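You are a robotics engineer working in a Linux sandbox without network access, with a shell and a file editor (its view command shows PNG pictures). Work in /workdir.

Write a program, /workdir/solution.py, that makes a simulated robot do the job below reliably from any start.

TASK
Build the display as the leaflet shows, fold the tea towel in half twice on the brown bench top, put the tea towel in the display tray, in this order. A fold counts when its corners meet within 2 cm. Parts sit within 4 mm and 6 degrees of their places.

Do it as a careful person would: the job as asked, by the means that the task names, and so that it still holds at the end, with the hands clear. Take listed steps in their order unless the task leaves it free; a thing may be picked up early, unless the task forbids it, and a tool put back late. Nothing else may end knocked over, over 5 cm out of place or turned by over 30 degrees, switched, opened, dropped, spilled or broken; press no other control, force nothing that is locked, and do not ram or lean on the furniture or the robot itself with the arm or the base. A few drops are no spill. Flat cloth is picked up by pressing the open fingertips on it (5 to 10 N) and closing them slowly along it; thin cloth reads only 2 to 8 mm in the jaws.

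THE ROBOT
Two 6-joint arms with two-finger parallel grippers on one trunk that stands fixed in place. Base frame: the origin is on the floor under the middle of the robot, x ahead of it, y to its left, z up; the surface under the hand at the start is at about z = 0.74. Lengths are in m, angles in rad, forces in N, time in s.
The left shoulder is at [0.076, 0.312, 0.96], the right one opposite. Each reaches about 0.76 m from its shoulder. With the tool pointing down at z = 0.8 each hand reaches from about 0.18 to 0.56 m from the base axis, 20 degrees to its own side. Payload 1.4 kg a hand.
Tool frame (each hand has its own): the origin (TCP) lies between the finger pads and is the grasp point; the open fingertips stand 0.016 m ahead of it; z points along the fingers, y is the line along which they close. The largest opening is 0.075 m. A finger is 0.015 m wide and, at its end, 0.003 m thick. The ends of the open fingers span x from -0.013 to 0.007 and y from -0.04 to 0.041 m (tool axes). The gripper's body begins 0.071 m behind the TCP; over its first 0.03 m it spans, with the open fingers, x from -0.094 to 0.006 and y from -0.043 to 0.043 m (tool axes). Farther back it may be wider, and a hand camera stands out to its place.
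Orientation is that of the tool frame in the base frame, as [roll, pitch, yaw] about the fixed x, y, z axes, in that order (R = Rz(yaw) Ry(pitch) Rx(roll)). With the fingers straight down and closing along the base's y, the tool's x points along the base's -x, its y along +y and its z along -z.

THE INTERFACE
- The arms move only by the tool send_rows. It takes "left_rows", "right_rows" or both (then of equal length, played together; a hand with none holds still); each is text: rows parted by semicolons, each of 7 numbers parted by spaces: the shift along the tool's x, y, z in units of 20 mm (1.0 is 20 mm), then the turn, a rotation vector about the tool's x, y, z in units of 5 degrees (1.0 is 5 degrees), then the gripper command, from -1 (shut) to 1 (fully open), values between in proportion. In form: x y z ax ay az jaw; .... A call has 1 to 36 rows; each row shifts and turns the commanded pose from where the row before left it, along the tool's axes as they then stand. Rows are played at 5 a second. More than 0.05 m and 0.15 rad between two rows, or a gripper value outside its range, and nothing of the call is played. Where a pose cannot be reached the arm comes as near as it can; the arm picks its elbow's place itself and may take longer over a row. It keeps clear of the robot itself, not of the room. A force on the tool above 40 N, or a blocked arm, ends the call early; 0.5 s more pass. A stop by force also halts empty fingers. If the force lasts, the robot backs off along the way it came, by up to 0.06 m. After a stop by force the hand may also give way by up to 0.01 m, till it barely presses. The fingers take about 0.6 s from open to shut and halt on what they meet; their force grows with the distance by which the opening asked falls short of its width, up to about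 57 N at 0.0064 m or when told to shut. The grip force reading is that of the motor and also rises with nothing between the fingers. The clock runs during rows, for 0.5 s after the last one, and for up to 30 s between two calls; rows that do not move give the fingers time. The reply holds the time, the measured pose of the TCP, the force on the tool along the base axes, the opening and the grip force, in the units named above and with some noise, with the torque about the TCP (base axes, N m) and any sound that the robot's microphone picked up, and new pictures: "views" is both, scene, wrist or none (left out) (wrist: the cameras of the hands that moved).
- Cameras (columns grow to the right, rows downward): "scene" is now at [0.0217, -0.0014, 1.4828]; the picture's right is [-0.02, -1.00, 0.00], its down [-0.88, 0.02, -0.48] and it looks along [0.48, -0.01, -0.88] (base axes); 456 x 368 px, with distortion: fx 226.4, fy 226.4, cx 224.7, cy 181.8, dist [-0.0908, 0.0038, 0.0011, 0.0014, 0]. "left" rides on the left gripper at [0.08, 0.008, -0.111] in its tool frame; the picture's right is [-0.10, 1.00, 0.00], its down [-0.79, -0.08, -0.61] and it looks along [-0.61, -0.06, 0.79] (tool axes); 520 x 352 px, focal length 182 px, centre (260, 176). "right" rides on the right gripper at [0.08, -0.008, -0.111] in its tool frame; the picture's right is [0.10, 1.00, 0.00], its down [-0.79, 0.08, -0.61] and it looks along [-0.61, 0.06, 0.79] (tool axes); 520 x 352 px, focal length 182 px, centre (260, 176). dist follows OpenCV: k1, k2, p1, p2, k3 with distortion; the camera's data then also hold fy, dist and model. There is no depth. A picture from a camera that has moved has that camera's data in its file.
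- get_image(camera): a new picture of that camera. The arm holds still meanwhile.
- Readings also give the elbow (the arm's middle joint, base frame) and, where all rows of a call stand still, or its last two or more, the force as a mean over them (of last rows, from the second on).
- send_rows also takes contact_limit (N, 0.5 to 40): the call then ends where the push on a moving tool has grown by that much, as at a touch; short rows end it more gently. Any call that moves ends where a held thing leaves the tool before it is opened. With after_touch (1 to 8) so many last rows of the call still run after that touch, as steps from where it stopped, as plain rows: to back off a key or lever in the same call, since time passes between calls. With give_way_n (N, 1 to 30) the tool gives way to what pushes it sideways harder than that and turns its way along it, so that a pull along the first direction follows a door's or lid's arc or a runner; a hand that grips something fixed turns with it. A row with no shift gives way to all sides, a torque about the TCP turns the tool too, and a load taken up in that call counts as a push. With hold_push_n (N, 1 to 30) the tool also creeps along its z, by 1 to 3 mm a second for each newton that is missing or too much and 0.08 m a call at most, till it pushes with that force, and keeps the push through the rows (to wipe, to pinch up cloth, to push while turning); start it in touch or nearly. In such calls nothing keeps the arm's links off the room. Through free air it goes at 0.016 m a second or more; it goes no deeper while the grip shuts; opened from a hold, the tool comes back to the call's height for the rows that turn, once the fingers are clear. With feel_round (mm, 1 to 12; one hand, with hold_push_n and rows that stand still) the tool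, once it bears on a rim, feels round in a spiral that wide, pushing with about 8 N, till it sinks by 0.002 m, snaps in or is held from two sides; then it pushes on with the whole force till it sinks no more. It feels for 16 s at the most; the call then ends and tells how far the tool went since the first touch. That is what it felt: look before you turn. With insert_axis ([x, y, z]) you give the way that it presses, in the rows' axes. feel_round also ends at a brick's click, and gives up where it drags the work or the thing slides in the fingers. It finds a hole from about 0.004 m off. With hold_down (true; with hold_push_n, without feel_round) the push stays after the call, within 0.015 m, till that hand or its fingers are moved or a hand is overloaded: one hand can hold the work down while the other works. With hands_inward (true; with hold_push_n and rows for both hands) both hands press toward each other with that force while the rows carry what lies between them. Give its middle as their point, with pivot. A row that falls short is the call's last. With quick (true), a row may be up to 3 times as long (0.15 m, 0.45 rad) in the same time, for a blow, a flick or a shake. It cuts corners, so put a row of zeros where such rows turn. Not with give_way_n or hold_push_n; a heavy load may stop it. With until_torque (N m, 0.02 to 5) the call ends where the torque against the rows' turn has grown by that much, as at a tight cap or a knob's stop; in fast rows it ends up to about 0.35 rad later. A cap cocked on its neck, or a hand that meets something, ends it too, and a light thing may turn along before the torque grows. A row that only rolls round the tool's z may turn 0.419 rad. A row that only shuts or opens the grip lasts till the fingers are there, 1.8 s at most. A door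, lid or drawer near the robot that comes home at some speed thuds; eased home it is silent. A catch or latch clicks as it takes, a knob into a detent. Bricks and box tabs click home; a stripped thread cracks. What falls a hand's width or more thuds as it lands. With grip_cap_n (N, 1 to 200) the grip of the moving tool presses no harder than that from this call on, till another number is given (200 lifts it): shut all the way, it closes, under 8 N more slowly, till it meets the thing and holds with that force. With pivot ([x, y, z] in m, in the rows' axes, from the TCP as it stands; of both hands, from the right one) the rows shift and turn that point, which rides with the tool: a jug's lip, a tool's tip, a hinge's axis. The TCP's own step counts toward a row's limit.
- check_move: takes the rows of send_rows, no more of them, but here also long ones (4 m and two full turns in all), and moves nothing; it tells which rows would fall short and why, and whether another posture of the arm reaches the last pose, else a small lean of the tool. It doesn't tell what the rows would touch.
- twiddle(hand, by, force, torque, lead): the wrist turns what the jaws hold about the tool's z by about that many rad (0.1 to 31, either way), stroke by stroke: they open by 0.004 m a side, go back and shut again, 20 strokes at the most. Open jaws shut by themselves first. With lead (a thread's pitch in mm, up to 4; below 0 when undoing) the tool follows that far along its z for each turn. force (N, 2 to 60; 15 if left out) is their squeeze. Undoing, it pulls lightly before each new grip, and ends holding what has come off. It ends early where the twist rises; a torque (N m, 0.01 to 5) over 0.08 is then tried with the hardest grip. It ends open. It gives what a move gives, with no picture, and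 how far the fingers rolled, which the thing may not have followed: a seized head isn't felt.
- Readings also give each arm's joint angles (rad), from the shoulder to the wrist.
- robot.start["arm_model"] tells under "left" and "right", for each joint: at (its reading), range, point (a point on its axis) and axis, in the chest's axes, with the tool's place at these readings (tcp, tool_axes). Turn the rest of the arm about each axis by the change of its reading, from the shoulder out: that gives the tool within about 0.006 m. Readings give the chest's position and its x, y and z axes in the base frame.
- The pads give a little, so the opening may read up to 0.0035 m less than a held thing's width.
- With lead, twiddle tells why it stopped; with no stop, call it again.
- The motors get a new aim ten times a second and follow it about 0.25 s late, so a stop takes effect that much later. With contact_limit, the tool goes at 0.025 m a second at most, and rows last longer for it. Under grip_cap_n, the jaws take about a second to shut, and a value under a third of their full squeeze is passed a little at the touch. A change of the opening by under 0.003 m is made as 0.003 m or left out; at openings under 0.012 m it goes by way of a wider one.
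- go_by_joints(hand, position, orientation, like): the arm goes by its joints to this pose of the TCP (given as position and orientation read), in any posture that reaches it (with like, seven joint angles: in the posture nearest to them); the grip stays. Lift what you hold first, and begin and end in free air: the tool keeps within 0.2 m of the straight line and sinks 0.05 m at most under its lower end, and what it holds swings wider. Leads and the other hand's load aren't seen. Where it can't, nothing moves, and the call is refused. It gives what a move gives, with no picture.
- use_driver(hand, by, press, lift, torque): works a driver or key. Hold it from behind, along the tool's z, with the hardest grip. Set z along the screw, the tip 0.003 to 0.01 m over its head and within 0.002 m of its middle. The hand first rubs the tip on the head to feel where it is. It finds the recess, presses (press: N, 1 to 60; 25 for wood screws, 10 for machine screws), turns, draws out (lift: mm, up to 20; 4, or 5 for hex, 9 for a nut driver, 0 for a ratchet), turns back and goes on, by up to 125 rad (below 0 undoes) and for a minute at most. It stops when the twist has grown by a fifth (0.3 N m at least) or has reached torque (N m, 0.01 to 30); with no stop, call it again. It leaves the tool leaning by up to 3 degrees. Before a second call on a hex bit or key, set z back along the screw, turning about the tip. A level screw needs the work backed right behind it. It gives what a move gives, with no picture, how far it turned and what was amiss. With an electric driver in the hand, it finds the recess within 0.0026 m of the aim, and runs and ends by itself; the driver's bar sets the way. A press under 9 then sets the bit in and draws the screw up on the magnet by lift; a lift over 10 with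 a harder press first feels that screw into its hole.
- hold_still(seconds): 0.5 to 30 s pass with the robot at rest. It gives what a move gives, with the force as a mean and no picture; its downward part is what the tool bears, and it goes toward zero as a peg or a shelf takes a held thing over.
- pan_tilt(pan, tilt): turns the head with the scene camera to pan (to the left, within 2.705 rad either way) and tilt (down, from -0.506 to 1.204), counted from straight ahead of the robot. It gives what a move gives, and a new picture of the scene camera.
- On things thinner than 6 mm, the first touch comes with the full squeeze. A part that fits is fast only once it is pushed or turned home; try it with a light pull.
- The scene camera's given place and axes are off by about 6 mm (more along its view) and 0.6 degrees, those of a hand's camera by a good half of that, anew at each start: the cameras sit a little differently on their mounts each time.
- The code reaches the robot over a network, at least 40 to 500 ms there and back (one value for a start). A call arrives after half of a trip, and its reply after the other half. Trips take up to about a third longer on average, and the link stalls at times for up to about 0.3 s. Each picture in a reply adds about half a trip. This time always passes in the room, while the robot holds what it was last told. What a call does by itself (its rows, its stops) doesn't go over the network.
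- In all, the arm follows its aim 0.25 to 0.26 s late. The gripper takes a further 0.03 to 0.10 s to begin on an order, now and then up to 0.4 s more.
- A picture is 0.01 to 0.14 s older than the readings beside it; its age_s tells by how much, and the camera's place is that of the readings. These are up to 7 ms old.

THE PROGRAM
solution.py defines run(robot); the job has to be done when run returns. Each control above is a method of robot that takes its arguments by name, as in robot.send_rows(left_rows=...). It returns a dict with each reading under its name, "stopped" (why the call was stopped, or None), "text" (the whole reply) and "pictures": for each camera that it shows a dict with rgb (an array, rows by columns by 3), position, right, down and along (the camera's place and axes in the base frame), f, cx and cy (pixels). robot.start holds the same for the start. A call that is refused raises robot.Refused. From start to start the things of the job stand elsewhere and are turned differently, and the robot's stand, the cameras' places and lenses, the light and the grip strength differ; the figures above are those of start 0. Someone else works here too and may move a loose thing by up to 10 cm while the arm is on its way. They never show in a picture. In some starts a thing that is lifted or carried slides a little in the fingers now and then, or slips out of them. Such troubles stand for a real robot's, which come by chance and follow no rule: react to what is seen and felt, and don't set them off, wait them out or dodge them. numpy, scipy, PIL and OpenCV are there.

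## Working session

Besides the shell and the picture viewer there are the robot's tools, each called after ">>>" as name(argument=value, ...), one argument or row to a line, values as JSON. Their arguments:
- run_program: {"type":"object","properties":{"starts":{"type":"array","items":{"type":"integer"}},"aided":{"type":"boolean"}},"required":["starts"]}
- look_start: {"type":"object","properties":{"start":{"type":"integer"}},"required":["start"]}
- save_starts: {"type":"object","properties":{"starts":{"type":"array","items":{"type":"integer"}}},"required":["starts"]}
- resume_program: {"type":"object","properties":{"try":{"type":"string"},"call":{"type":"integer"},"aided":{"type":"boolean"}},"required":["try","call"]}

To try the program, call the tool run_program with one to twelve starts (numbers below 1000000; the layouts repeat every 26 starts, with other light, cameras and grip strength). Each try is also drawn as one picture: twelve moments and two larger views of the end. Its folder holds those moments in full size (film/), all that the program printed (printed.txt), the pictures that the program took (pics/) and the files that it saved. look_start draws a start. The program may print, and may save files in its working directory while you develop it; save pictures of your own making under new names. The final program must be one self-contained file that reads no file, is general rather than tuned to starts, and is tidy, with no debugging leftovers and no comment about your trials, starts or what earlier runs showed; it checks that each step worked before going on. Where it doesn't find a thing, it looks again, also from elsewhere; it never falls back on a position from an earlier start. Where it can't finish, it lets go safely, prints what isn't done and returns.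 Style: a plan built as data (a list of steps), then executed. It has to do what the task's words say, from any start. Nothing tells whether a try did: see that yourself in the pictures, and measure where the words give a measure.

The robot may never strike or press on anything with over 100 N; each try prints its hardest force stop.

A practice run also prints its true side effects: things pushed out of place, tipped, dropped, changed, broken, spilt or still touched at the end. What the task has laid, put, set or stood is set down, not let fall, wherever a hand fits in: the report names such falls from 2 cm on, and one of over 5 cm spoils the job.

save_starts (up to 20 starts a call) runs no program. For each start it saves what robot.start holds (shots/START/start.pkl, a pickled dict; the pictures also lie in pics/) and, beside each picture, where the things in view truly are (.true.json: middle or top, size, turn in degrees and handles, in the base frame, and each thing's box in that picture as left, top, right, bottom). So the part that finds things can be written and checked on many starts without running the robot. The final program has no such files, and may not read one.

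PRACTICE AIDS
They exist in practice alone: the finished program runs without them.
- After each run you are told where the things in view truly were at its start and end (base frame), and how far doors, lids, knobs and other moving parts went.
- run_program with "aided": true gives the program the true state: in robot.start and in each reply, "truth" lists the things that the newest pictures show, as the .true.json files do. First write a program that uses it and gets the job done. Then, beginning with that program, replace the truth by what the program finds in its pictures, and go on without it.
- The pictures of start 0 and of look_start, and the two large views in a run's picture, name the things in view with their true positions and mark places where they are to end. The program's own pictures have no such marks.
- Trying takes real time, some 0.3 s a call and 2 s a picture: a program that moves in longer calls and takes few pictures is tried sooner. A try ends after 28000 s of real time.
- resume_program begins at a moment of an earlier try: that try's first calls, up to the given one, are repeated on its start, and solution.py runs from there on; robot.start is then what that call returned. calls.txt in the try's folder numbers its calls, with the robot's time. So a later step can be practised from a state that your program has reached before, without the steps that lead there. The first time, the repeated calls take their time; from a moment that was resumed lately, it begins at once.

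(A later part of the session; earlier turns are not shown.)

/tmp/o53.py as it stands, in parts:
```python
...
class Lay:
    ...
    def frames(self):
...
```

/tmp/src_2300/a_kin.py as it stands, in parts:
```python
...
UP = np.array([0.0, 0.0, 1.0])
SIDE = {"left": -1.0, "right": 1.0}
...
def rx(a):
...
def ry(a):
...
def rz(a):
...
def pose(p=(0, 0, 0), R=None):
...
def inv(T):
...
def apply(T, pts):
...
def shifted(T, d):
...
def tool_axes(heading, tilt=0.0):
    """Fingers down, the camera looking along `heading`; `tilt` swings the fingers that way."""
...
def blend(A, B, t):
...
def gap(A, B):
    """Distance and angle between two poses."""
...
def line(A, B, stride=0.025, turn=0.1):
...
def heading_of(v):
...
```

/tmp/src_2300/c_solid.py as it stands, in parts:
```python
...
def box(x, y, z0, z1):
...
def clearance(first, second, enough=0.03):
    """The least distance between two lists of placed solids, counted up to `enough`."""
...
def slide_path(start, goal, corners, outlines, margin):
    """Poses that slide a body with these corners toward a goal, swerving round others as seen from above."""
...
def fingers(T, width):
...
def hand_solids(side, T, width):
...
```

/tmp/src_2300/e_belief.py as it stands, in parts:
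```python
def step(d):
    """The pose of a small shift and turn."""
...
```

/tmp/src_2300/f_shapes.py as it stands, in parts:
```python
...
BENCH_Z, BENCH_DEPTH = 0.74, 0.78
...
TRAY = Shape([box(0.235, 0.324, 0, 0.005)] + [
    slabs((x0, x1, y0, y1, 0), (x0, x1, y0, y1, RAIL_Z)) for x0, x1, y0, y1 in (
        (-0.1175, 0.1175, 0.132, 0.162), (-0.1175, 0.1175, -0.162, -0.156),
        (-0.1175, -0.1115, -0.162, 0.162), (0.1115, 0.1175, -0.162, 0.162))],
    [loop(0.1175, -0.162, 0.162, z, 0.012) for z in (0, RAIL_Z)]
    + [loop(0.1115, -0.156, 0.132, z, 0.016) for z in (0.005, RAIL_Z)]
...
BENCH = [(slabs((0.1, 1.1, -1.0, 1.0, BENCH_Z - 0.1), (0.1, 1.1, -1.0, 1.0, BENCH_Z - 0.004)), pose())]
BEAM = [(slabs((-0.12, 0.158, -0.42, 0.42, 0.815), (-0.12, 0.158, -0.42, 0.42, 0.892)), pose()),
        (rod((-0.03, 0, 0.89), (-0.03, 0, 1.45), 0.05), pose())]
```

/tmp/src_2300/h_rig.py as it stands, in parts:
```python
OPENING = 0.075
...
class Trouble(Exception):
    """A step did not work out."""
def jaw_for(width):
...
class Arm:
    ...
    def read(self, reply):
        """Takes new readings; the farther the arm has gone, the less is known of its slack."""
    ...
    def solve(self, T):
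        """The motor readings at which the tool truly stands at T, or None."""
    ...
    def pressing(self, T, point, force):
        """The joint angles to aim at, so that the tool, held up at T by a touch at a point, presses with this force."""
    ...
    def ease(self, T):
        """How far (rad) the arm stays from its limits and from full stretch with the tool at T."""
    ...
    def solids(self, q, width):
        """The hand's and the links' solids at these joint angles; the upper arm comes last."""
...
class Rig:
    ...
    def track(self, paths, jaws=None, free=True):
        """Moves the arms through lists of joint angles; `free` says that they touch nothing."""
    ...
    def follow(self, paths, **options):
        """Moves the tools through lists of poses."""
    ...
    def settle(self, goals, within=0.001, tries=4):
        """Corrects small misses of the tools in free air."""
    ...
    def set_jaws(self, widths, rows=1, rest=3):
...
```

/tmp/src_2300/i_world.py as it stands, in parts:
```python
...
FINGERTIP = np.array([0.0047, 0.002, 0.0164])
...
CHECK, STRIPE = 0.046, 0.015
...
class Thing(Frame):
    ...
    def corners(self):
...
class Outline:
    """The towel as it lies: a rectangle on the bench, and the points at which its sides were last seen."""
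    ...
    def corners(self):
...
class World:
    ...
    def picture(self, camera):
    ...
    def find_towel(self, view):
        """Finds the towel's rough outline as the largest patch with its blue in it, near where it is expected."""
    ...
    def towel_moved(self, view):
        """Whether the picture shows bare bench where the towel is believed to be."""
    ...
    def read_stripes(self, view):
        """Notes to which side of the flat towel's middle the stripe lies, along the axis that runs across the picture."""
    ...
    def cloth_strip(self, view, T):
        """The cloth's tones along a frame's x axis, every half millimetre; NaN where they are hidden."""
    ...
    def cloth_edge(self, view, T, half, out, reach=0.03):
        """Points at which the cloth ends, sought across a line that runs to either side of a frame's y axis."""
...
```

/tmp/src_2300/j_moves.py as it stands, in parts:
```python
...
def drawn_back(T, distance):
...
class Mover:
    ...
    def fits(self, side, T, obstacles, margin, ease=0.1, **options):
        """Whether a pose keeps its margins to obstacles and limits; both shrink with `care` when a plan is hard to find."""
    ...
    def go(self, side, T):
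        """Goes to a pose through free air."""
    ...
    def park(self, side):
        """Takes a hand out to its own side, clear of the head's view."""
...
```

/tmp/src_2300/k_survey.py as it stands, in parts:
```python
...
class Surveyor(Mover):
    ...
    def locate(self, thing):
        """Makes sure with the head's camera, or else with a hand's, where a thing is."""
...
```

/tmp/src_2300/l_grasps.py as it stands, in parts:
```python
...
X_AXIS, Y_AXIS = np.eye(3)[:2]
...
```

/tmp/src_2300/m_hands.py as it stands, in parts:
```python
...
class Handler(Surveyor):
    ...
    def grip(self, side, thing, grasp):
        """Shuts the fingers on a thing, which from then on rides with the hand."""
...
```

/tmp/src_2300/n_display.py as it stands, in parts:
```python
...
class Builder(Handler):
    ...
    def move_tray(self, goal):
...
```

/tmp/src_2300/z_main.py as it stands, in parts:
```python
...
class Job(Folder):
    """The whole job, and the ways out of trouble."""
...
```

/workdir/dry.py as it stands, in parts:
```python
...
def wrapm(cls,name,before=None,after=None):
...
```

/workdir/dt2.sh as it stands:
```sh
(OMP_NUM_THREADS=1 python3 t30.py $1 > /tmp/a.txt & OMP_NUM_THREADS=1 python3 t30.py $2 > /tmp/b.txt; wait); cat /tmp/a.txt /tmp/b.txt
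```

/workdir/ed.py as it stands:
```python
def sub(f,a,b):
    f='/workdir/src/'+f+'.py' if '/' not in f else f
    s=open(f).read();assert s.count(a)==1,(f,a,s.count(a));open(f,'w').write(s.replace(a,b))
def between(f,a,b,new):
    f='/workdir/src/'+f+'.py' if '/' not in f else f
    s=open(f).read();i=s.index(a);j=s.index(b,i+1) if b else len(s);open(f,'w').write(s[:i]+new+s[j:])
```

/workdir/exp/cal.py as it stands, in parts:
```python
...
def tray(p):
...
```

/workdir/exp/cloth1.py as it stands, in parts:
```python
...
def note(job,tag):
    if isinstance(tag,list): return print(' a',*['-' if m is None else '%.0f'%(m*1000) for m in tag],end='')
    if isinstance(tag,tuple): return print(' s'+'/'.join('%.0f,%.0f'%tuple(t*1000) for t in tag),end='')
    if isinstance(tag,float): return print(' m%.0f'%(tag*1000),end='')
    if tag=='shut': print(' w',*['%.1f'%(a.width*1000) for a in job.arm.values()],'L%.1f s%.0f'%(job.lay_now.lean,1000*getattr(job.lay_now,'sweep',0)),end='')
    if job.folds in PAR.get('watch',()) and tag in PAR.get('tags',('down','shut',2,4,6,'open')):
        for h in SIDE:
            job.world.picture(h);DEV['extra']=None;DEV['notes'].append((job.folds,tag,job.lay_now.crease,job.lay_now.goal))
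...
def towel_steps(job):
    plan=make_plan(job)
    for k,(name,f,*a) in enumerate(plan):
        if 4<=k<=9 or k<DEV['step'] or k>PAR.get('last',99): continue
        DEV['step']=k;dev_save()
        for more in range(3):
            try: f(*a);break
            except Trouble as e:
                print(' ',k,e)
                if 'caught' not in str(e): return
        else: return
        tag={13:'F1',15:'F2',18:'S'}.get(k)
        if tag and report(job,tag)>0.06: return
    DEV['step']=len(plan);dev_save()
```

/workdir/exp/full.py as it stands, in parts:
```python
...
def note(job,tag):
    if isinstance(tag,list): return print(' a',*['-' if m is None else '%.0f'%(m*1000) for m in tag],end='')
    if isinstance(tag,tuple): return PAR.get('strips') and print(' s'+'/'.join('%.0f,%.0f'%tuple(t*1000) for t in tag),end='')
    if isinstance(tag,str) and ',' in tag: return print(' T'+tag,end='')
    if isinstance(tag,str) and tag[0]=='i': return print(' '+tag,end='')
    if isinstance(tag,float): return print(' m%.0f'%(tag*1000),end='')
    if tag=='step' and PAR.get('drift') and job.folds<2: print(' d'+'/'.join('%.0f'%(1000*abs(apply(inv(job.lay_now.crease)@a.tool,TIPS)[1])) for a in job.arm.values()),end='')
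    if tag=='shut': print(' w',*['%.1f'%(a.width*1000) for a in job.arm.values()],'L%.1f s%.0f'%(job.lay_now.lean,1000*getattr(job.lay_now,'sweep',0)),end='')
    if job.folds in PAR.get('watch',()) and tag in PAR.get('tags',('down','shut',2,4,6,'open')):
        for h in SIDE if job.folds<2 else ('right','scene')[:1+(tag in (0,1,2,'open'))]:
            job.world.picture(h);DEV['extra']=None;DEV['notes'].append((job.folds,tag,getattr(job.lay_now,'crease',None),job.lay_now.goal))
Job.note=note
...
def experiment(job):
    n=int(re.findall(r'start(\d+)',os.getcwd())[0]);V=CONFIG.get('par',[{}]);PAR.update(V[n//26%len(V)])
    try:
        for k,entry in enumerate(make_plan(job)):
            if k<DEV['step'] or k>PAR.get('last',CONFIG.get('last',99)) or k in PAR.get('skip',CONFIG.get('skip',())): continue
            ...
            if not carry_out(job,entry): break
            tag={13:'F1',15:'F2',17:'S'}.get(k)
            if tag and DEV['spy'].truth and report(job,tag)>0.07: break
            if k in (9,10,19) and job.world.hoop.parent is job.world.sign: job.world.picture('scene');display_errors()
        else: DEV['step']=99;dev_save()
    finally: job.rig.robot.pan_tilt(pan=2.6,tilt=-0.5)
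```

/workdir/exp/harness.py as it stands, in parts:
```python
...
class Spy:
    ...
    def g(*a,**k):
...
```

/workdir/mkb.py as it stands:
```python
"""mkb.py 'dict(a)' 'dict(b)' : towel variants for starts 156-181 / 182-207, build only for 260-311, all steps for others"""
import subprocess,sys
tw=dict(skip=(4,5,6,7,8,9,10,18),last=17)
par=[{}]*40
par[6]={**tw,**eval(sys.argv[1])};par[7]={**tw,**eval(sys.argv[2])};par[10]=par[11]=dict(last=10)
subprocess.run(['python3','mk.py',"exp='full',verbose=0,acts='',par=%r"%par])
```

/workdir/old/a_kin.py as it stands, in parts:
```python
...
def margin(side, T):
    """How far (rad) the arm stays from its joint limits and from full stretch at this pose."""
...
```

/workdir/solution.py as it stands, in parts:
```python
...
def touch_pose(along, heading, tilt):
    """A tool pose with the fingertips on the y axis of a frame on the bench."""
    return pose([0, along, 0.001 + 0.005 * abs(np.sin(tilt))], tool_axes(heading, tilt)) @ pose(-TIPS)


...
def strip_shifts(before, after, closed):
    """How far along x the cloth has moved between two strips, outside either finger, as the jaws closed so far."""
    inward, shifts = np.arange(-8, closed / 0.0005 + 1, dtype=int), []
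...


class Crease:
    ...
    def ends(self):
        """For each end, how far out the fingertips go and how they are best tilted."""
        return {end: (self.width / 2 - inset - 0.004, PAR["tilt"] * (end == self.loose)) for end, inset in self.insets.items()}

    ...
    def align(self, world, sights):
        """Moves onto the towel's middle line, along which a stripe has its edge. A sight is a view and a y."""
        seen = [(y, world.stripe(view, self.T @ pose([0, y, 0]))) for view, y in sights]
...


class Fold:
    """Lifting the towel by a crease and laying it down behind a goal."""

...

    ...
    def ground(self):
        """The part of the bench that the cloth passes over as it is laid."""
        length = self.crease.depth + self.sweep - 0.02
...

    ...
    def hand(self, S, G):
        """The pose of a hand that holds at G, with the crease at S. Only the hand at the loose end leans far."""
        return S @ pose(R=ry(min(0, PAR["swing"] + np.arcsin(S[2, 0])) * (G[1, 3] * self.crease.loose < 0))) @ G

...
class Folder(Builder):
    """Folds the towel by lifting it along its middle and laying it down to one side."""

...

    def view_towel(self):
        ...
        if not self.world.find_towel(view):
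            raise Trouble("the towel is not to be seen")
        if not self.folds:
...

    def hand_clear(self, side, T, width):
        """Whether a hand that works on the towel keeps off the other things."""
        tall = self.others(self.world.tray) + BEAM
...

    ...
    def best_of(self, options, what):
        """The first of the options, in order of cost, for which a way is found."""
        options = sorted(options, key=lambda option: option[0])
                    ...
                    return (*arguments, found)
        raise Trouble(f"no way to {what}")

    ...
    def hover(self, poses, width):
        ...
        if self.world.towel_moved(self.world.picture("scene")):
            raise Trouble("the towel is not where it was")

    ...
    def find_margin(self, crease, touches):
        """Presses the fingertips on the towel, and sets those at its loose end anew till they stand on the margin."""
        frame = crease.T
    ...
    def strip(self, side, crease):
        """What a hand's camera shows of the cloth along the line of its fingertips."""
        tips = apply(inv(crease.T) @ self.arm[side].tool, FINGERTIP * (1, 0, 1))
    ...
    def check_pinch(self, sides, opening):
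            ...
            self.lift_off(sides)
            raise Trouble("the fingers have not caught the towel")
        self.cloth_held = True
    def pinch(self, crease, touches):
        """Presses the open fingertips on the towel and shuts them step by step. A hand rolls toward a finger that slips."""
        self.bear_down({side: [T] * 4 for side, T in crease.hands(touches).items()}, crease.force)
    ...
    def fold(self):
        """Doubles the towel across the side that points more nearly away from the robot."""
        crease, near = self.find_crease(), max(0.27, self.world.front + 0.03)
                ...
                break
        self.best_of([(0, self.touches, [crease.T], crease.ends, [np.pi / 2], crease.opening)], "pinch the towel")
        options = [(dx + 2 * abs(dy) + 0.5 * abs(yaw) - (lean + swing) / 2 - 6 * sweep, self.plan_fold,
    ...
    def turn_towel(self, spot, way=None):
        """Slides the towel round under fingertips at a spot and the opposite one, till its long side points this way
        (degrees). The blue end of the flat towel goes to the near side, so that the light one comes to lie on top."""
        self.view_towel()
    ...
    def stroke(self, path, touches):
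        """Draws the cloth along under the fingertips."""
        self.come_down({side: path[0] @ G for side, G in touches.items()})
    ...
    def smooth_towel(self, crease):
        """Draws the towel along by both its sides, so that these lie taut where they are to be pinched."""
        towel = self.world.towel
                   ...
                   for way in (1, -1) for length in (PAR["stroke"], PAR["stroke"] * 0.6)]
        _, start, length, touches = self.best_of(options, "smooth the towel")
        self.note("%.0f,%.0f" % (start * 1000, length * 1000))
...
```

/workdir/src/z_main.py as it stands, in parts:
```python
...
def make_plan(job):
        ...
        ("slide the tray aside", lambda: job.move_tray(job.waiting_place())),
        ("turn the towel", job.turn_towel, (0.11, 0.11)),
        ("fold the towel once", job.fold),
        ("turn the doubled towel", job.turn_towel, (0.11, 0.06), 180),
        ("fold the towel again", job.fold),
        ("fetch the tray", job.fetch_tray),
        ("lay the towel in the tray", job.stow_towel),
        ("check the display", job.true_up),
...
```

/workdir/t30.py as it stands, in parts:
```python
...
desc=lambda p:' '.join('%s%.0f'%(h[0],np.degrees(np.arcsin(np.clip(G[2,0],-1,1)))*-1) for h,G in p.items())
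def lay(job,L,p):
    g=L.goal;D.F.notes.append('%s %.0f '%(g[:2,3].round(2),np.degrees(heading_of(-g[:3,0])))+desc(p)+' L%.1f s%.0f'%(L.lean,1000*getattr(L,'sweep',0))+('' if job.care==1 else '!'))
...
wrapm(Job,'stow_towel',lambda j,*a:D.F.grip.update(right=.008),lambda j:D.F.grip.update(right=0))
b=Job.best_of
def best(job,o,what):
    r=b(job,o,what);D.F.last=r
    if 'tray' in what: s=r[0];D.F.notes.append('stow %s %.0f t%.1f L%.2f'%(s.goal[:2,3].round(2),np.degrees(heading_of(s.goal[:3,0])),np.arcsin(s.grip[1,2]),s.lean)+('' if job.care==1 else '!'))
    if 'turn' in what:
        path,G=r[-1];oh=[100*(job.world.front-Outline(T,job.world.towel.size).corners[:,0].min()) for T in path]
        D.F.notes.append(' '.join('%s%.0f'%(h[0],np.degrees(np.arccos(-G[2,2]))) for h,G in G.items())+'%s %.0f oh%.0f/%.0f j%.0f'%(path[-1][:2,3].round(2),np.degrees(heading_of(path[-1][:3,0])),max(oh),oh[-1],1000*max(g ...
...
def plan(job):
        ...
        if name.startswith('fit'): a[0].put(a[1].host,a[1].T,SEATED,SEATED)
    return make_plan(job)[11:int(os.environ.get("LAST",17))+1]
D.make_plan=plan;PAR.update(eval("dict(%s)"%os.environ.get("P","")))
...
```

```bash
cd /workdir && cat > src/o_towel.py <<'EOF'


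TRAY_MIDDLE, TRAY_FLOOR = -0.015, 0.005
TIPS, TOWEL = np.array([0, 0, 0.017]), (0.461, 0.317)
PAR = dict(opening=0.052, force=8.0, sweep=0.125, inset=0.014, off=0.01, drag=5.0, pull=0.002, carry=0.048, loose=0.012, spine=0.02, tension=0.008, tension2=0.0,
           force2=11.0, pace=0.006, clear=0.04, swing=0.6, leans=((0.6, 0.6), (0.3, 0.6)), leans2=((0.85, 1.1), (0.6, 0.85), (0.6, 0.6), (0.3, 0.6)), reach=0.004, tilt=0.45,
           stack=0.001, roll=0.15, force3=10.0, stroke=0.04, start=0.06, hem=(0.007, 0.015), release=0.024, head=0.018, pull3=0.007, gain=0.8, smooth2=0, slant=0.0,
           skew=-0.016, skew2=0.038, shift=0.0015, shift2=0.0, lift=0.062, gap=0.03)
TILTS = (0, -0.2, 0.15, -0.4, 0.3, 0.45, 0.58, 0.68, 0.75)


def touch_pose(along, heading, tilt):
    """A tool pose with the fingertips on the y axis of a frame on the bench."""
    return pose([0, along, 0.001 + 0.005 * abs(np.sin(tilt))], tool_axes(heading, tilt)) @ pose(-TIPS)


def footprint(T, size, height=0.01):
    return [(box(*size, 0, height), T)]


def shutting(opening):
    return [*np.arange(opening - PAR["pace"], 0.012, -PAR["pace"]), 0.0, 0.0]


def strip_shifts(before, after, closed):
    """How far along x the cloth has moved between two strips, outside either finger, as the jaws closed so far."""
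    inward, shifts = np.arange(-8, closed / 0.0005 + 1, dtype=int), []
    for span, steps in ((np.arange(70, 145), inward), (np.arange(256, 331), -inward)):
        misses = [np.nanvar(after[:, span] - before[:, span - k]) for k in steps]
        shifts.append(steps[np.nanargmin(misses)] * 0.0005)
    return np.array(shifts)


def carry_legs(start, goal, lift, landing, lean):
    """A gripped line's way, leg by leg: up from the start, through the landing's (x, y, z, lean) and down to the goal."""
    stops = [(start, 0.008), (shifted(start, UP * 0.03), 0.014), (start @ pose(UP * lift, ry(landing[0][3])), 0.02),
             *((goal @ pose(stop[:3], ry(stop[3])), 0.012) for stop in landing),
             (goal @ pose(UP * (0.004 + 0.02 * abs(lean)), ry(lean)), 0)]
    return [line(A, B, stride, 0.08) for (A, stride), (B, _) in zip(stops, stops[1:])]


class Span:
    """A line across the towel, at whose ends the hands work. Its frame has y along the line and x toward the robot.
    For either end of y, `insets` tells how far inside the towel the fingertips stand."""

    opening, heading, loose, head, toes = 0.0, np.pi / 2, 0, 0.0, np.zeros(1)

    def __init__(self, T, width, inset):
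        self.T, self.width, self.insets = T, width, dict.fromkeys((1, -1), inset)

    @property
    def ends(self):
        """For each end, how far out the fingertips go and how they are best tilted."""
        return {end: (self.width / 2 - inset - 0.004, PAR["tilt"] * (end == self.loose)) for end, inset in self.insets.items()}

    def hand(self, S, G, width):
        """The pose of a hand that works at G, with the line at S."""
        return S @ G

    def hands(self, touches, width=0.0):
        return {side: self.hand(self.T, G, width) for side, G in touches.items()}


class Crease(Span):
    """The line along which the towel is to be folded. Once the towel is doubled, its lower ply is caught by the margin
    that shows at the loose end, on the right."""

    opening, toes = PAR["opening"], np.array([-0.5, 0.5]) * PAR["opening"]

    def __init__(self, towel, stripes, doubled):
        turn = min((rz(0), rz(np.pi)), key=lambda turn: (towel.T[:3, :3] @ turn)[0, 0])
        self.depth, self.stripes, self.loose = TOWEL[doubled] / 2, stripes @ turn[:2, :2], doubled
        super().__init__(towel.T @ pose(R=turn) @ pose([self.depth - towel.size[0] / 2, 0, 0]), towel.size[1], PAR["inset"])
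        if doubled:
            self.insets = {1: PAR["loose"], -1: PAR["spine"]}
        self.force, self.tension = (PAR["force2" if doubled else "force"], PAR["force"]), PAR["tension" + "2" * doubled]
        self.skew, self.shift, self.slack = PAR["skew" + "2" * doubled], PAR["shift" + "2" * doubled], 0.0

    def hand(self, S, G, width):
        """Only the hand at the loose end leans far."""
        return S @ pose(R=ry(min(0, PAR["swing"] + np.arcsin(S[2, 0])) * (G[1, 3] * self.loose < 0))) @ G

    def align(self, world, sights):
        """Moves onto the towel's middle line, along which a stripe has its edge. A sight is a view and a y."""
        seen = [(y, world.stripe(view, self.T @ pose([0, y, 0]))) for view, y in sights]
        ys, marks = np.array([pair for pair in seen if pair[1] is not None]).reshape(-1, 2).T
        if len(ys) > 1:
            marks = np.unwrap(marks - self.stripes[0] * STRIPE / 2 - self.skew * ys - self.shift, period=CHECK)
            marks -= CHECK * round(marks.mean() / CHECK)
            slope, shift = np.polyfit(ys, marks, 1)
            self.T, self.slack = self.T @ pose([shift, 0, 0], rz(-slope)), -shift
        return list(marks)


class Fold:
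    """Lifting the towel by a crease and laying it down behind a goal."""

    def __init__(self, crease, goal, lean, swing, sweep):
        self.crease, self.goal, self.lean, self.swing, self.sweep = crease, goal, lean, swing, sweep
        self.slant = PAR["slant"] * crease.loose

    @property
    def ground(self):
        """The part of the bench that the cloth passes over as it is laid."""
        length = self.crease.depth + self.sweep - 0.02
        middle = (0.01 - length / 2) * np.array([1, self.slant, 0])
        return footprint(self.goal @ pose(middle, rz(self.slant)), (length, self.crease.width), 0.15)

    @property
    def result(self):
        return Outline(self.goal @ pose([-self.crease.depth / 2, 0, 0], rz(-np.pi / 2)), (self.crease.width, self.crease.depth))

    def legs(self):
        tail = self.crease.depth - self.crease.opening / 2
        lift = tail + PAR["clear"]
        landing = [(-tail - self.sweep, lift), (-tail - self.sweep, tail + 0.018), (0.025 - tail, tail - 0.015), (-0.03, 0.05)]
        return carry_legs(self.crease.T, self.goal, lift, [(x, x * self.slant, z, self.swing) for x, z in landing], self.lean)


class Stow(Span):
    """Lifting both ends of the folded towel's last crease just over the tray's far wall, and drawing it in. `head` is
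    how much cloth lies on the robot's side of the fingers."""

    heading = np.pi

    def __init__(self, towel, tray, lean):
        self.opening, self.head, self.force, self.lean = PAR["carry"], PAR["head"], PAR["force3"], lean
        self.ahead = towel.size[1] / 2 - self.head
        super().__init__(towel.T @ pose([0, self.ahead, 0], rz(np.pi / 2)), towel.size[0], self.opening - PAR["off"])
        self.goal = tray @ pose([self.ahead - 0.004, TRAY_MIDDLE, TRAY_FLOOR])
        self.result = Outline(self.goal @ pose([-self.ahead, 0, 0], rz(-np.pi / 2)), towel.size)

    def hand(self, S, G, width):
        """The inner finger holds the plies down while the outer one pushes their ends up against it."""
        tips, end = apply(G, TIPS), np.sign(G[1, 3])
        roll = np.arcsin(PAR["stack"] / max(width, PAR["stack"] / np.sin(PAR["roll"])))
        return S @ pose(tips, rx(-end * roll)) @ pose(Y_AXIS * end * width / 2 - tips) @ G

    def align(self, world, sights):
        """Moves to where the towel's near side is seen. A sight is a view and a y."""
        edges = [world.cloth_edge(view, self.T @ pose([0, y, 0.002], rz(-np.pi / 2)), 0.03, self.head) for view, y in sights]
        if min(map(len, edges)) > 4:
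            marks = [np.median(apply(inv(self.T), edge)[:, 0]) - self.head for edge in edges]
            slope, shift = np.polyfit([y for _, y in sights], marks, 1)
            self.T = self.T @ pose([shift, 0, 0], rz(-slope))
            return marks
        return []

    def legs(self):
        height, lean = PAR["lift"] - 0.005, self.lean
        landing = [(-0.116 - self.ahead, 0, height, 0.3 * lean), (-0.076 - self.ahead, 0, height, 0.4 * lean), (-0.02, 0, 0.022, lean)]
        return carry_legs(self.T, self.goal, PAR["lift"], landing, lean)


class Folder(Builder):
    """Folds the towel by lifting it along its middle and laying it down to one side."""

    folds, smooth, cloth_held = 0, False, False

    def view_towel(self):
        for side in SIDE:
            self.park(side)
        view = self.world.picture("scene")
        if not self.world.find_towel(view):
            raise Trouble("the towel is not to be seen")
        if not self.folds:
            self.world.read_stripes(view)
        return view

    def others(self, *left_out):
        return [s for thing in self.world.things if thing not in left_out for s in thing.solids]

    def hand_clear(self, side, T, width):
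        """Whether a hand that works on the towel keeps off the other things."""
        return (self.fits(side, T, self.others(self.world.tray) + BEAM, 0.012, 0, width=width)
                and self.fits(side, T, self.world.tray.solids + BENCH, 0.003, 0, width=width / 3))

    def touches(self, span, frames, headings=None):
        """Where on a span the hands best work, so that they can follow it through these frames; or None."""
        way, choices = np.sign(frames[0][1, 1] + frames[-1][1, 1]), []
        widths = [span.opening] * 3 + [span.opening / 3] * len(frames)
        for side, s in SIDE.items():
            arm, rated, (out, best) = self.arm[side], [], span.ends[-s * way]
            for heading, tilt in product(headings or [span.heading], [t for t in TILTS if not best or abs(t - best) < 0.16]):
                G = touch_pose(-s * way * out, s * way * heading, tilt)
                first, last = span.hand(frames[0], G, span.opening), span.hand(frames[-1], G, span.opening / 2)
                poses = [shifted(first, UP * 0.05), drawn_back(last, 0.05), first] + [span.hand(S, G, 0.0) for S in frames]
                if all(clearance(hand_solids(side, T, 0.0), BEAM, 0.012) >= 0.012 * self.care for T in poses[:-7:-1]) and all(
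                        arm.ease(T) > 0.08 * self.care for T in poses):
                    rated.append((min(0.3, *map(arm.ease, poses)) - (0.4 + 2 * best) * abs(tilt - best), G, poses))
            if not rated:
                return None
            choices.append(rated)

        @cache
        def clear(k, j):
            return all(self.hand_clear(list(SIDE)[k], T, w) for T, w in zip(choices[k][j][2], widths))

        for (i, left), (j, right) in sorted(product(*map(enumerate, choices)), key=lambda pair: -pair[0][1][0] - pair[1][1][0]):
            arms = ([arm.solids(arm.solve(T), w) for arm, T in zip(self.arm.values(), pair)] for *pair, w in zip(left[2], right[2], widths))
            if all(clearance(*pair) > 0.012 + 0.008 * self.care for pair in arms) and clear(0, i) and clear(1, j):
                return {"left": left[1], "right": right[1]}
        return None

    def plan_carry(self, span, legs):
        return self.touches(span, [span.T] + [S for leg in legs for S in leg[::-3][::-1]])

    def best_of(self, options, what):
        """The first of the options, in order of cost, for which a way is found."""
        options = sorted(options, key=lambda option: option[0])
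        for self.care in (1.0, 0.4):
            for _, plan, *arguments in options:
                found = plan(*arguments)
                if found:
                    return (*arguments, found)
        raise Trouble(f"no way to {what}")

    def hover(self, span, touches):
        self.rig.set_jaws(dict.fromkeys(SIDE, span.opening))
        for side, T in span.hands(touches, span.opening).items():
            self.go(side, shifted(T, UP * 0.05))
        if self.world.towel_moved(self.world.picture("scene")):
            raise Trouble("the towel is not where it was")

    def edge_miss(self, view, span, G, height=0.002):
        """How far along a span the fingertips at G have to go to stand rightly inside the towel's edge."""
        end = np.sign(G[1, 3])
        frame, out = span.T @ pose([-span.head, 0, height], rz(np.pi * (end < 0))), end * apply(G, FINGERTIP * (1, 0, 1))[1]
        x, y, _ = apply(inv(frame), self.world.cloth_edge(view, frame, 0.055, out + span.insets[end])).T
        if len(x) < 10:
            return 0.0
        edge, inset = np.polyval(np.polyfit(x, y, 2), (span.toes + span.head) * end).min(), span.insets[end]
        stripe = self.world.stripe(view, frame @ pose([0, edge - 0.025, -0.002], rz(-np.pi / 2)), CHECK / 2)
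        if end == span.loose and stripe is not None:
            inset = max(0.003, 0.025 + stripe - STRIPE / 2 - PAR["reach"])
            self.note("i%.0f" % (inset * 1000))
        return end * max(edge - inset - out, -0.03)

    def aim(self, span, touches, align=True):
        """Moves a span onto what the hands' cameras show of the towel, and the hands to its ends."""
        views = {side: self.world.picture(side) for side in SIDE}
        if align:
            self.note(span.align(self.world, [(views[side], apply(G, TIPS)[1] * 0.85) for side, G in touches.items()]))
        for side, G in touches.items():
            touches[side] = shifted(G, Y_AXIS * self.edge_miss(views[side], span, G))

    def find_margin(self, crease, touches):
        """Presses the fingertips on the towel, and sets those at its loose end anew till they stand on the margin."""
        for _ in range(3):
            self.bear_down({side: [T] * 3 for side, T in crease.hands(touches).items()}, crease.force)
            G = inv(crease.T) @ self.arm["right"].tool
            miss = self.edge_miss(self.world.picture("right"), crease, G, apply(G, FINGERTIP * (1, 0, 1))[2] - 0.001)
            self.note(miss)
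            if abs(miss) < 0.0025:
                return
            self.rig.follow({"right": [shifted(crease.T @ touches["right"], UP * z) for z in (0.004, 0.012)]}, free=False)
            touches["right"] = shifted(touches["right"], Y_AXIS * miss)
            self.come_down({"right": crease.T @ touches["right"]})

    def come_down(self, poses):
        above = {side: shifted(T, UP * 0.015) for side, T in poses.items()}
        self.rig.follow({side: line(self.arm[side].tool, T, 0.012) for side, T in above.items()})
        self.rig.settle(above, 0.001, 3)
        self.rig.follow({side: [shifted(T, UP * z) for z in (0.01, 0.006, 0.003)] for side, T in poses.items()}, free=False)

    def bear_down(self, paths, force, ramp=True, **options):
        force = dict(zip(SIDE, np.ones(2) * force))
        return self.rig.track({side: [self.arm[side].pressing(T, apply(T, TIPS), -UP * force[side] * min(1, (k + 1) / 3 if ramp else 1))
                                      for k, T in enumerate(poses)] for side, poses in paths.items()}, free=False, **options)

    def shut_to(self, span, touches, width):
        """Narrows the jaws while the fingertips bear on the towel."""
        paths = {side: [T] * 2 for side, T in span.hands(touches, width).items()}
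        any(self.bear_down(paths, span.force, False, jaws=dict.fromkeys(SIDE, [jaw_for(width)])) for _ in range(3))

    def lift_off(self, **options):
        self.rig.follow({side: line(arm.tool, drawn_back(arm.tool, 0.06), 0.01) for side, arm in self.arm.items()}, free=False, **options)

    def strip(self, side, crease):
        """What a hand's camera shows of the cloth along the line of its fingertips."""
        tips = apply(inv(crease.T) @ self.arm[side].tool, FINGERTIP * (1, 0, 1))
        T = crease.T @ pose([*tips[:2], 0.002], rx(np.pi * (tips[1] > 0)))
        return self.world.cloth_strip(self.world.picture(side), T)

    def pinch(self, crease, touches):
        """Presses the open fingertips on the towel and shuts them step by step. A hand rolls toward a finger that slips."""
        self.bear_down({side: [T] * 4 for side, T in crease.hands(touches).items()}, crease.force)
        strips, rolls = {side: self.strip(side, crease) for side in SIDE}, np.zeros(2)
        for width in shutting(crease.opening):
            self.shut_to(crease, {side: pose(Y_AXIS * crease.tension * np.sign(G[1, 3]), ry(roll)) @ G
                                  for (side, G), roll in zip(touches.items(), rolls)}, width)
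            if width > 0.033:
                shifts = [strip_shifts(strip, self.strip(side, crease), crease.opening - width) for side, strip in strips.items()]
                rolls = np.clip(10 * np.sum(shifts, 1), -0.07, 0.07)

    def gather(self, stow, touches):
        """Shuts the jaws step by step on both ends of the folded towel, keeping the inner fingers in their places."""
        self.bear_down({side: [T] * 4 for side, T in stow.hands(touches, stow.opening).items()}, stow.force)
        ends = np.sign([G[1, 3] for G in touches.values()])

        def drift():
            return ends * [(apply(inv(stow.T) @ arm.tool, TIPS) - apply(stow.hand(pose(), touches[side], arm.width), TIPS))[1]
                           for side, arm in self.arm.items()]

        start, leads = drift(), np.zeros(2)
        for width in shutting(stow.opening):
            self.shut_to(stow, {side: shifted(G, Y_AXIS * lead) for (side, G), lead in zip(touches.items(), leads * ends)}, width)
            leads = np.clip(leads - PAR["gain"] * (drift() - start + 0.001), -0.02, 0.01)

    def carry(self, span, touches, legs, pull, wide):
        """Takes the pinched towel along its legs, a little taut, lets go of it and draws the hands back."""
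        self.note("shut")
        self.smooth = False
        if min(arm.width for arm in self.arm.values()) < 0.0015:
            self.rig.set_jaws(dict.fromkeys(SIDE, span.opening), 6)
            self.lift_off()
            raise Trouble("the fingers have not caught the towel")
        self.cloth_held = True
        grips = {side: shifted(G, Y_AXIS * pull * np.sign(G[1, 3])) for side, G in touches.items()}
        for k, leg in enumerate(legs):
            self.rig.follow({side: [span.hand(S, G, 0.0) for S in leg] for side, G in grips.items()}, free=False)
            self.note(k)
        widths = np.linspace(0, PAR["release"], 5)[[1, 2, 3, 4, 4, 4]]
        self.rig.follow({side: [span.hand(legs[-1][-1], G, width) for width in widths] for side, G in grips.items()},
                        jaws=dict.fromkeys(SIDE, list(map(jaw_for, widths))), free=False)
        self.note("open")
        self.cloth_held = False
        self.lift_off(jaws=dict.fromkeys(SIDE, np.linspace(jaw_for(widths[-1]), jaw_for(wide), 8)))

    def note(self, tag):
        pass

    def find_crease(self):
        view = self.view_towel()
        crease = Crease(self.world.towel, self.world.stripes, self.folds)
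        self.note(crease.align(self.world, [(view, y) for y in np.linspace(-1, 1, 5) * (crease.width / 2 - 0.035)]))
        return crease

    def plan_fold(self, fold):
        if clearance(fold.ground, self.others()) >= 0.02 * self.care:
            return self.plan_carry(fold.crease, fold.legs())

    def fold(self):
        """Doubles the towel across the side that points more nearly away from the robot."""
        crease, near = self.find_crease(), max(0.27, self.world.front + 0.03)
        for _ in range(3):
            if not self.smooth or crease.slack > 0.0045:
                self.smooth_towel(crease)
                crease = self.find_crease()
        self.best_of([(0, self.touches, crease, [crease.T])], "pinch the towel")
        options = [(dx + 2 * abs(dy) + 0.5 * abs(yaw) - (lean + swing) / 2 - 6 * sweep, self.plan_fold,
                    Fold(crease, pose([near + dx, dy, BENCH_Z], rz(np.pi + yaw)), lean, swing, sweep))
                   for dx, dy, yaw, (lean, swing), sweep in product(np.arange(6 if self.folds else 3) * 0.03, (0, -0.04, 0.04, -0.08, 0.08), (0, -0.25, 0.25),
                                                           PAR["leans" + "2" * self.folds], PAR["sweep"] - np.arange(3) * 0.03)]
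        fold, touches = self.best_of(options, "fold the towel")
        self.lay_now = fold
        self.hover(crease, touches)
        self.aim(crease, touches)
        self.come_down(crease.hands(touches))
        if crease.loose:
            self.find_margin(crease, touches)
        self.note("down")
        self.pinch(crease, touches)
        self.carry(crease, touches, fold.legs(), PAR["pull"], OPENING)
        self.world.towel, self.folds, self.smooth = fold.result, self.folds + 1, not PAR["smooth2"]
        self.world.stripes = crease.stripes @ rz(-np.pi / 2)[:2, :2]

    def plan_turn(self, goal, spot):
        towel, across = self.world.towel, pose(R=rz(heading_of(spot) - np.pi / 2))
        outlines = [thing.corners for thing in self.world.things if thing.known and not thing.parent]
        path = slide_path(towel.T, goal, Outline(pose(), towel.size).corners, outlines, 0.015 * self.care)
        if all(T[0, 3] - abs(T[0, :2] @ spot) > self.world.front + 0.02 for T in path):
            span = Span(towel.T @ across, 2 * np.hypot(*spot), -0.004)
            touches = self.touches(span, [T @ across for T in path[:1] + path[::-4][::-1]], list(np.radians(np.arange(0, 360, 45))))
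            return touches and (span, touches, [T @ across for T in path], Outline(goal, towel.size))

    def turn_towel(self, spot, way=None):
        """Slides the towel round under fingertips at a spot and the opposite one, till its long side points this way
        (degrees). The blue end of the flat towel goes to the near side, so that the light one comes to lie on top."""
        self.view_towel()
        towel, front = self.world.towel, self.world.front
        options, (a, b) = [], spot
        way = 180 * (self.world.stripes[0] > 0) if way is None else way
        for yaw, x, y in product((-18, 0, 18), max(0.33, front + towel.size[0] / 2 - 0.08) + np.arange(6) * 0.025, np.arange(-2, 3) * 0.04):
            goal = pose([x, y, BENCH_Z], rz(np.radians(way + yaw)))
            overhang = max(0, front - Outline(goal, towel.size).corners[:, 0].min())
            half = blend(towel.T, goal, 0.5)
            spot = max(((a, b), (-a, b)), key=lambda spot: abs(half[1, :2] @ spot))
            options.append((2 * overhang + gap(towel.T, goal) @ np.array([0.5, 0.05]) + 0.001 * abs(yaw) + 2 * abs(y) + 4 * max(0, x - 0.43),
                            self.plan_turn, goal, spot))
        self.slide_towel(*self.best_of(options, "turn the towel")[-1])

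    def slide_towel(self, span, touches, path, result):
        self.hover(span, touches)
        self.stroke(path, touches)
        self.world.towel = result

    def stroke(self, path, touches):
        """Draws the cloth along under the fingertips."""
        self.come_down({side: path[0] @ G for side, G in touches.items()})
        self.bear_down({side: [T @ G for T in path[:1] * 2 + path + path[-1:]] for side, G in touches.items()}, PAR["drag"])
        self.lift_off()

    def plan_stroke(self, crease, start, length):
        span = Span(crease.T @ pose([start, 0, 0]), crease.width, PAR["hem"][self.folds])
        last, front = span.T @ pose([length, 0, 0]), self.world.front
        if (apply(crease.T, [crease.depth + length, 0, 0])[0] > front - 0.1
                and all(apply(last, [0, end * out, 0])[0] > front + 0.015 for end, (out, _) in span.ends.items())):
            touches = self.touches(span, [span.T, last])
            return touches and (span, touches)

    def smooth_towel(self, crease):
        """Draws the towel along by both its sides, so that these lie taut where they are to be pinched."""
        towel = self.world.towel
        options = [(-length - 0.1 * way, self.plan_stroke, crease, way * PAR["start"], way * length)
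                   for way in (1, -1) for length in (PAR["stroke"], PAR["stroke"] * 0.6)]
        _, start, length, (span, touches) = self.best_of(options, "smooth the towel")
        self.note("%.0f,%.0f" % (start * 1000, length * 1000))
        self.hover(span, touches)
        self.aim(span, touches, False)
        self.stroke([span.T @ pose([x, 0, 0]) for x in np.linspace(0, length, 7)], touches)
        self.world.towel, self.smooth = Outline(shifted(towel.T, span.T[:3, 0] * length), towel.size), True

    def stows(self, T):
        """Ways to draw the towel into the tray at T."""
        return [(-lean, self.plan_stow, Stow(self.world.towel, T, lean)) for lean in (-0.2, -0.35, -0.5, -0.65)]

    def plan_stow(self, stow):
        return self.plan_carry(stow, stow.legs())

    def tray_before(self, towel):
        """The tray's pose with its far wall along the folded towel's crease, and the display at the right."""
        return towel.T @ pose(R=rz(np.pi / 2)) @ pose([towel.size[1] / 2 + PAR["gap"] + TRAY.corners[:, 0].max(), -TRAY_MIDDLE, 0])

    def plan_room(self, goal):
        """The slide of the folded towel to a place from which it could be stowed, or None."""
        world = self.world
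        before = world.tray.local, world.towel
        world.towel = Outline(goal, world.towel.size)
        world.tray.local = self.tray_before(world.towel)
        standing = [s for thing in (world.leaflet, world.block) for s in thing.solids]
        found = (clearance(world.tray.solids + footprint(goal, world.towel.size), standing) > 0.015 * self.care
                 and any(plan(stow) for _, plan, stow in self.stows(world.tray.T)))
        world.tray.local, world.towel = before
        return found and self.plan_turn(goal, (0.075, 0.01))

    def push_towel_back(self):
        """Slides the folded towel away from the robot, to make room for the tray in front of it."""
        self.view_towel()
        front, behind = self.world.front, TRAY.corners[:, 0].max() + PAR["gap"] + self.world.towel.size[1] / 2
        options = [(abs(x - max(0.33, front + 0.11)) + abs(y) / 2, self.plan_room, pose([x + behind, y, BENCH_Z], rz(np.pi / 2)))
                   for x, y in product(np.arange(0.26, 0.38, 0.015), (0, -0.04, 0.04)) if x > front + 0.05]
        self.slide_towel(*self.best_of(options, "make room for the tray")[-1])

    def fetch_tray(self):
        self.view_towel()
        self.move_tray(self.tray_before(self.world.towel))

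    def stow_towel(self):
        self.view_towel()
        self.locate(self.world.tray)
        stow, touches = self.best_of(self.stows(self.world.tray.T), "lay the towel in the tray")
        self.lay_now = stow
        self.hover(stow, touches)
        self.aim(stow, touches)
        self.come_down(stow.hands(touches, stow.opening))
        self.note("down")
        self.gather(stow, touches)
        self.carry(stow, touches, stow.legs(), PAR["pull3"], stow.opening)
        self.world.towel, self.folds = stow.result, self.folds + 1

    def waiting_place(self):
        return pose([max(0.36, self.world.front + 0.18), self.world.towel.corners[:, 1].min() - 0.27, BENCH_Z], rz(-np.pi / 2))
EOF
python3 - <<'EOF'
from ed import *
sub('z_main','''job.turn_towel, (0.11, 0.06), 180),
        ("fold the towel again", job.fold),
''','''job.turn_towel, (0.11, 0.06), 0),
        ("fold the towel again", job.fold),
        ("push the folded towel back", job.push_towel_back),
''')
s=open('exp/full.py').read()
s=s.replace("{13:'F1',15:'F2',17:'S'}","{13:'F1',15:'F2',18:'S'}").replace("k in (9,10,19)","k in (9,10,20)").replace("for h in SIDE if job.folds<2 else ('right','scene')[:1+(tag in (0,1,2,'open'))]:","for h in SIDE:")
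s=s.replace("getattr(job.lay_now,'crease',None)","getattr(job.lay_now,'crease',job.lay_now).T")
open('exp/full.py','w').write(s)
s=open('mkb.py').read().replace("skip=(4,5,6,7,8,9,10,18),last=17","skip=(4,5,6,7,8,9,10,19),last=18");open('mkb.py','w').write(s)
s=open('t30.py').read()
a=s.index("def lay(job");b=s.index("b=Job.best_of")
s=s[:a]+'''def lay(job,span,p,*a):
    L=job.lay_now;g=L.goal;D.F.notes.append('%s %.0f '%(g[:2,3].round(2),np.degrees(heading_of(-g[:3,0])))+desc(p)+' L%.1f s%.0f'%(L.lean,1000*getattr(L,'sweep',0))+('' if job.care==1 else '!'))
    D.F.grip.update(left=0,right=0)
for nm in ('pinch','gather'): wrapm(Job,nm,lambda j,*a:D.F.grip.update(left=.002,right=.002))
wrapm(Job,'carry',None,lay)
'''+s[b:]
a=s.index("    if 'tray' in what");b=s.index("    if 'turn' in what")
s=s[:a]+s[b:]
s=s.replace("if 'turn' in what:\n        path,G=r[-1];","if 'turn' in what or 'room' in what:\n        _,G,path,res=r[-1];path=[T@inv(path[-1])@res.T for T in path];").replace('"LAST",17','"LAST",18')
open('t30.py','w').write(s)
EOF
grep -n "def link_solids" -A 22 src/*.py | cut -c1-190; cat lib.py | head -20; python3 mk.py final; time P="slant=0.25" sh dt2.sh "0 3 5 9" "1 7 10 12"
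```

```text
src/c_solid.py:106:def link_solids(side, q):
src/c_solid.py-107-    shoulder, elbow, joint, centre, _ = links(side, q)
src/c_solid.py-108-    wrist = pose(centre, rz(SIDE[side] * q[0]) @ ry(q[1] + q[2] + q[3] - np.pi / 2))
src/c_solid.py-109-    return [(WRIST_MOTOR, wrist), (FOREARM, frame_along(elbow, joint)), (UPPER_ARM, frame_along(shoulder, elbow))]
import time,glob,pickle,json,sys
for _f in sorted(glob.glob('/workdir/src/*.py')): exec(compile(open(_f).read(),_f,'exec'))
from show import grid
np.set_printoptions(precision=3,suppress=True,linewidth=180)
def wire(v,solids,scale=2,flip=True,col=(0,255,0)):
    im=cv2.resize(v.rgb[:,:,::-1].astype(np.uint8),None,fx=scale,fy=scale,interpolation=cv2.INTER_CUBIC)
    for s,T in solids:
        P=apply(inv(v.T)@T,s.skin);P=P[P[:,2]>0.01]
        if len(P)<3: continue
        uv=np.clip((v.pixels(P)+0.5)*scale-0.5,-5000,5000)
        cv2.polylines(im,[cv2.convexHull(np.rint(uv).astype(np.int32))],True,col,1)
    return im[::-1,::-1].copy() if flip else im
def load_state(run,n):
    names={k:v for k,v in globals().items() if isinstance(v,(type,Shape))};names['spy']=None
    class U(pickle.Unpickler):
        def persistent_load(s,k): return names[k]
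    return U(open(glob.glob(f'/workdir/runs/{run}*/state_{n}.pkl')[0],'rb')).load()
def who(job,side,q,ignore=()):
    arm=job.arm[side];o=job.arm[OTHER[side]];mine=arm.solids(q,arm.width);held=[s for t in job.held(side) for s in placed(t.shape.solids,arm.tool_at(q)@t.local)]
    groups={t.name:t.solids for t in job.world.things if t not in job.held(side) and t not in ignore};groups.update(bench=BENCH,beam=BEAM,other=o.solids(o.q,o.width))
0 | d | l0 r17[ 0.44 -0.  ] 180 oh8/3 j4 | 60,40 [0.33 0.  ] -0 l17 r26 L0.6 s125 | l17 r0[ 0.43 -0.  ] -0 oh0/-3 j1 | [0.42 0.  ] -0 l17 r26 L0.8 s125 | l26 r33[ 0.58 -0.  ] 90 oh-18/-26 j11 | d d | [0.29 0.  ] -0 l9 r17 L-0.2 s0 5s
3 | d | l11 r0[ 0.42 -0.  ] 180 oh11/0 j10 | 60,40 [0.27 0.  ] -0 l9 r9 L0.3 s95 | l17 r0[0.38 0.  ] -0 oh0/-3 j0 | [0.27 0.  ] -0 l9 r26 L0.3 s125 | l0 r17[ 0.49 -0.  ] 90 oh-8/-22 j11 | d d | [0.2 0. ] -0 l0 r9 L-0.7 s0 5s
5 | d | l26 r17[ 0.44 -0.  ] 180 oh8/3 j13 | 60,40 [0.33 0.  ] -0 l33 r9 L0.6 s125 | l26 r0[ 0.43 -0.  ] -0 oh0/-3 j1 | [0.42 0.  ] -0 l17 r26 L0.8 s125 | l26 r26[ 0.58 -0.  ] 90 oh-18/-26 j11 | d d | [0.29 0.  ] 0 l17 r9 L-0.2 s0 3s
9 | d | l0 r11[0.38 0.  ] 180 oh6/-1 j3 | 60,40 [0.33 0.  ] -0 l26 r17 L0.6 s125 | l26 r0[ 0.43 -0.  ] -0 oh-10/-13 j1 | [0.39 0.04] -0 l17 r17 L0.8 s125 | l26 r26[ 0.56 -0.  ] 90 oh-25/-34 j11 | d d | [0.28 0.  ] 0 l17 r9 L-0.3 s0 6s
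1 | d | l39 r17[0.44 0.  ] 180 oh10/8 j7 | -60,-40 [0.32 0.  ] -0 l17 r17 L0.6 s125 | l26 r0[0.44 0.  ] -0 oh5/1 j0 | [0.41 0.  ] -0 l17 r26 L0.8 s125 | l26 r33[0.59 0.  ] 90 oh-12/-22 j11 | d d | [0.31 0.  ] 0 l17 r26 L-0.2 s0 4s
7 | d | l17 r0[0.44 0.  ] 180 oh9/3 j8 | 60,40 [0.27 0.  ] -0 l9 r9 L0.3 s125 | l17 r0[0.4 0. ] -0 oh4/-1 j1 | [0.39 0.04] -0 l17 r17 L0.8 s125 | l26 r26[ 0.56 -0.  ] 90 oh-15/-24 j11 | d d | [0.28 0.  ] -0 l9 r17 L-0.3 s0 6s
10 | d | l0 r17[0.42 0.  ] 180 oh6/1 j4 | 60,40 [ 0.33 -0.04] -0 l33 r17 L0.6 s125 | l26 r0[ 0.43 -0.  ] -0 oh-5/-8 j2 | [0.42 0.  ] -0 l17 r26 L0.8 s125 | l26 r26[ 0.56 -0.  ] 90 oh-23/-29 j10 | d d | [0.28 0.  ] 0 l9 r17 L-0.3 s0 5s
12 | d | l0 r0[ 0.42 -0.  ] 180 oh6/0 j13 | 60,40 [0.33 0.  ] -0 l17 r26 L0.6 s125 | l17 r0[ 0.43 -0.  ] -0 oh-5/-8 j1 | [0.42 0.  ] -0 l17 r26 L0.8 s125 | l17 r26[ 0.56 -0.  ] 90 oh-23/-29 j10 | d d | [0.28 0.  ] 0 l9 r17 L-0.3 s0 5s
real	0m21.954s
user	0m41.644s
sys	0m0.176s
```

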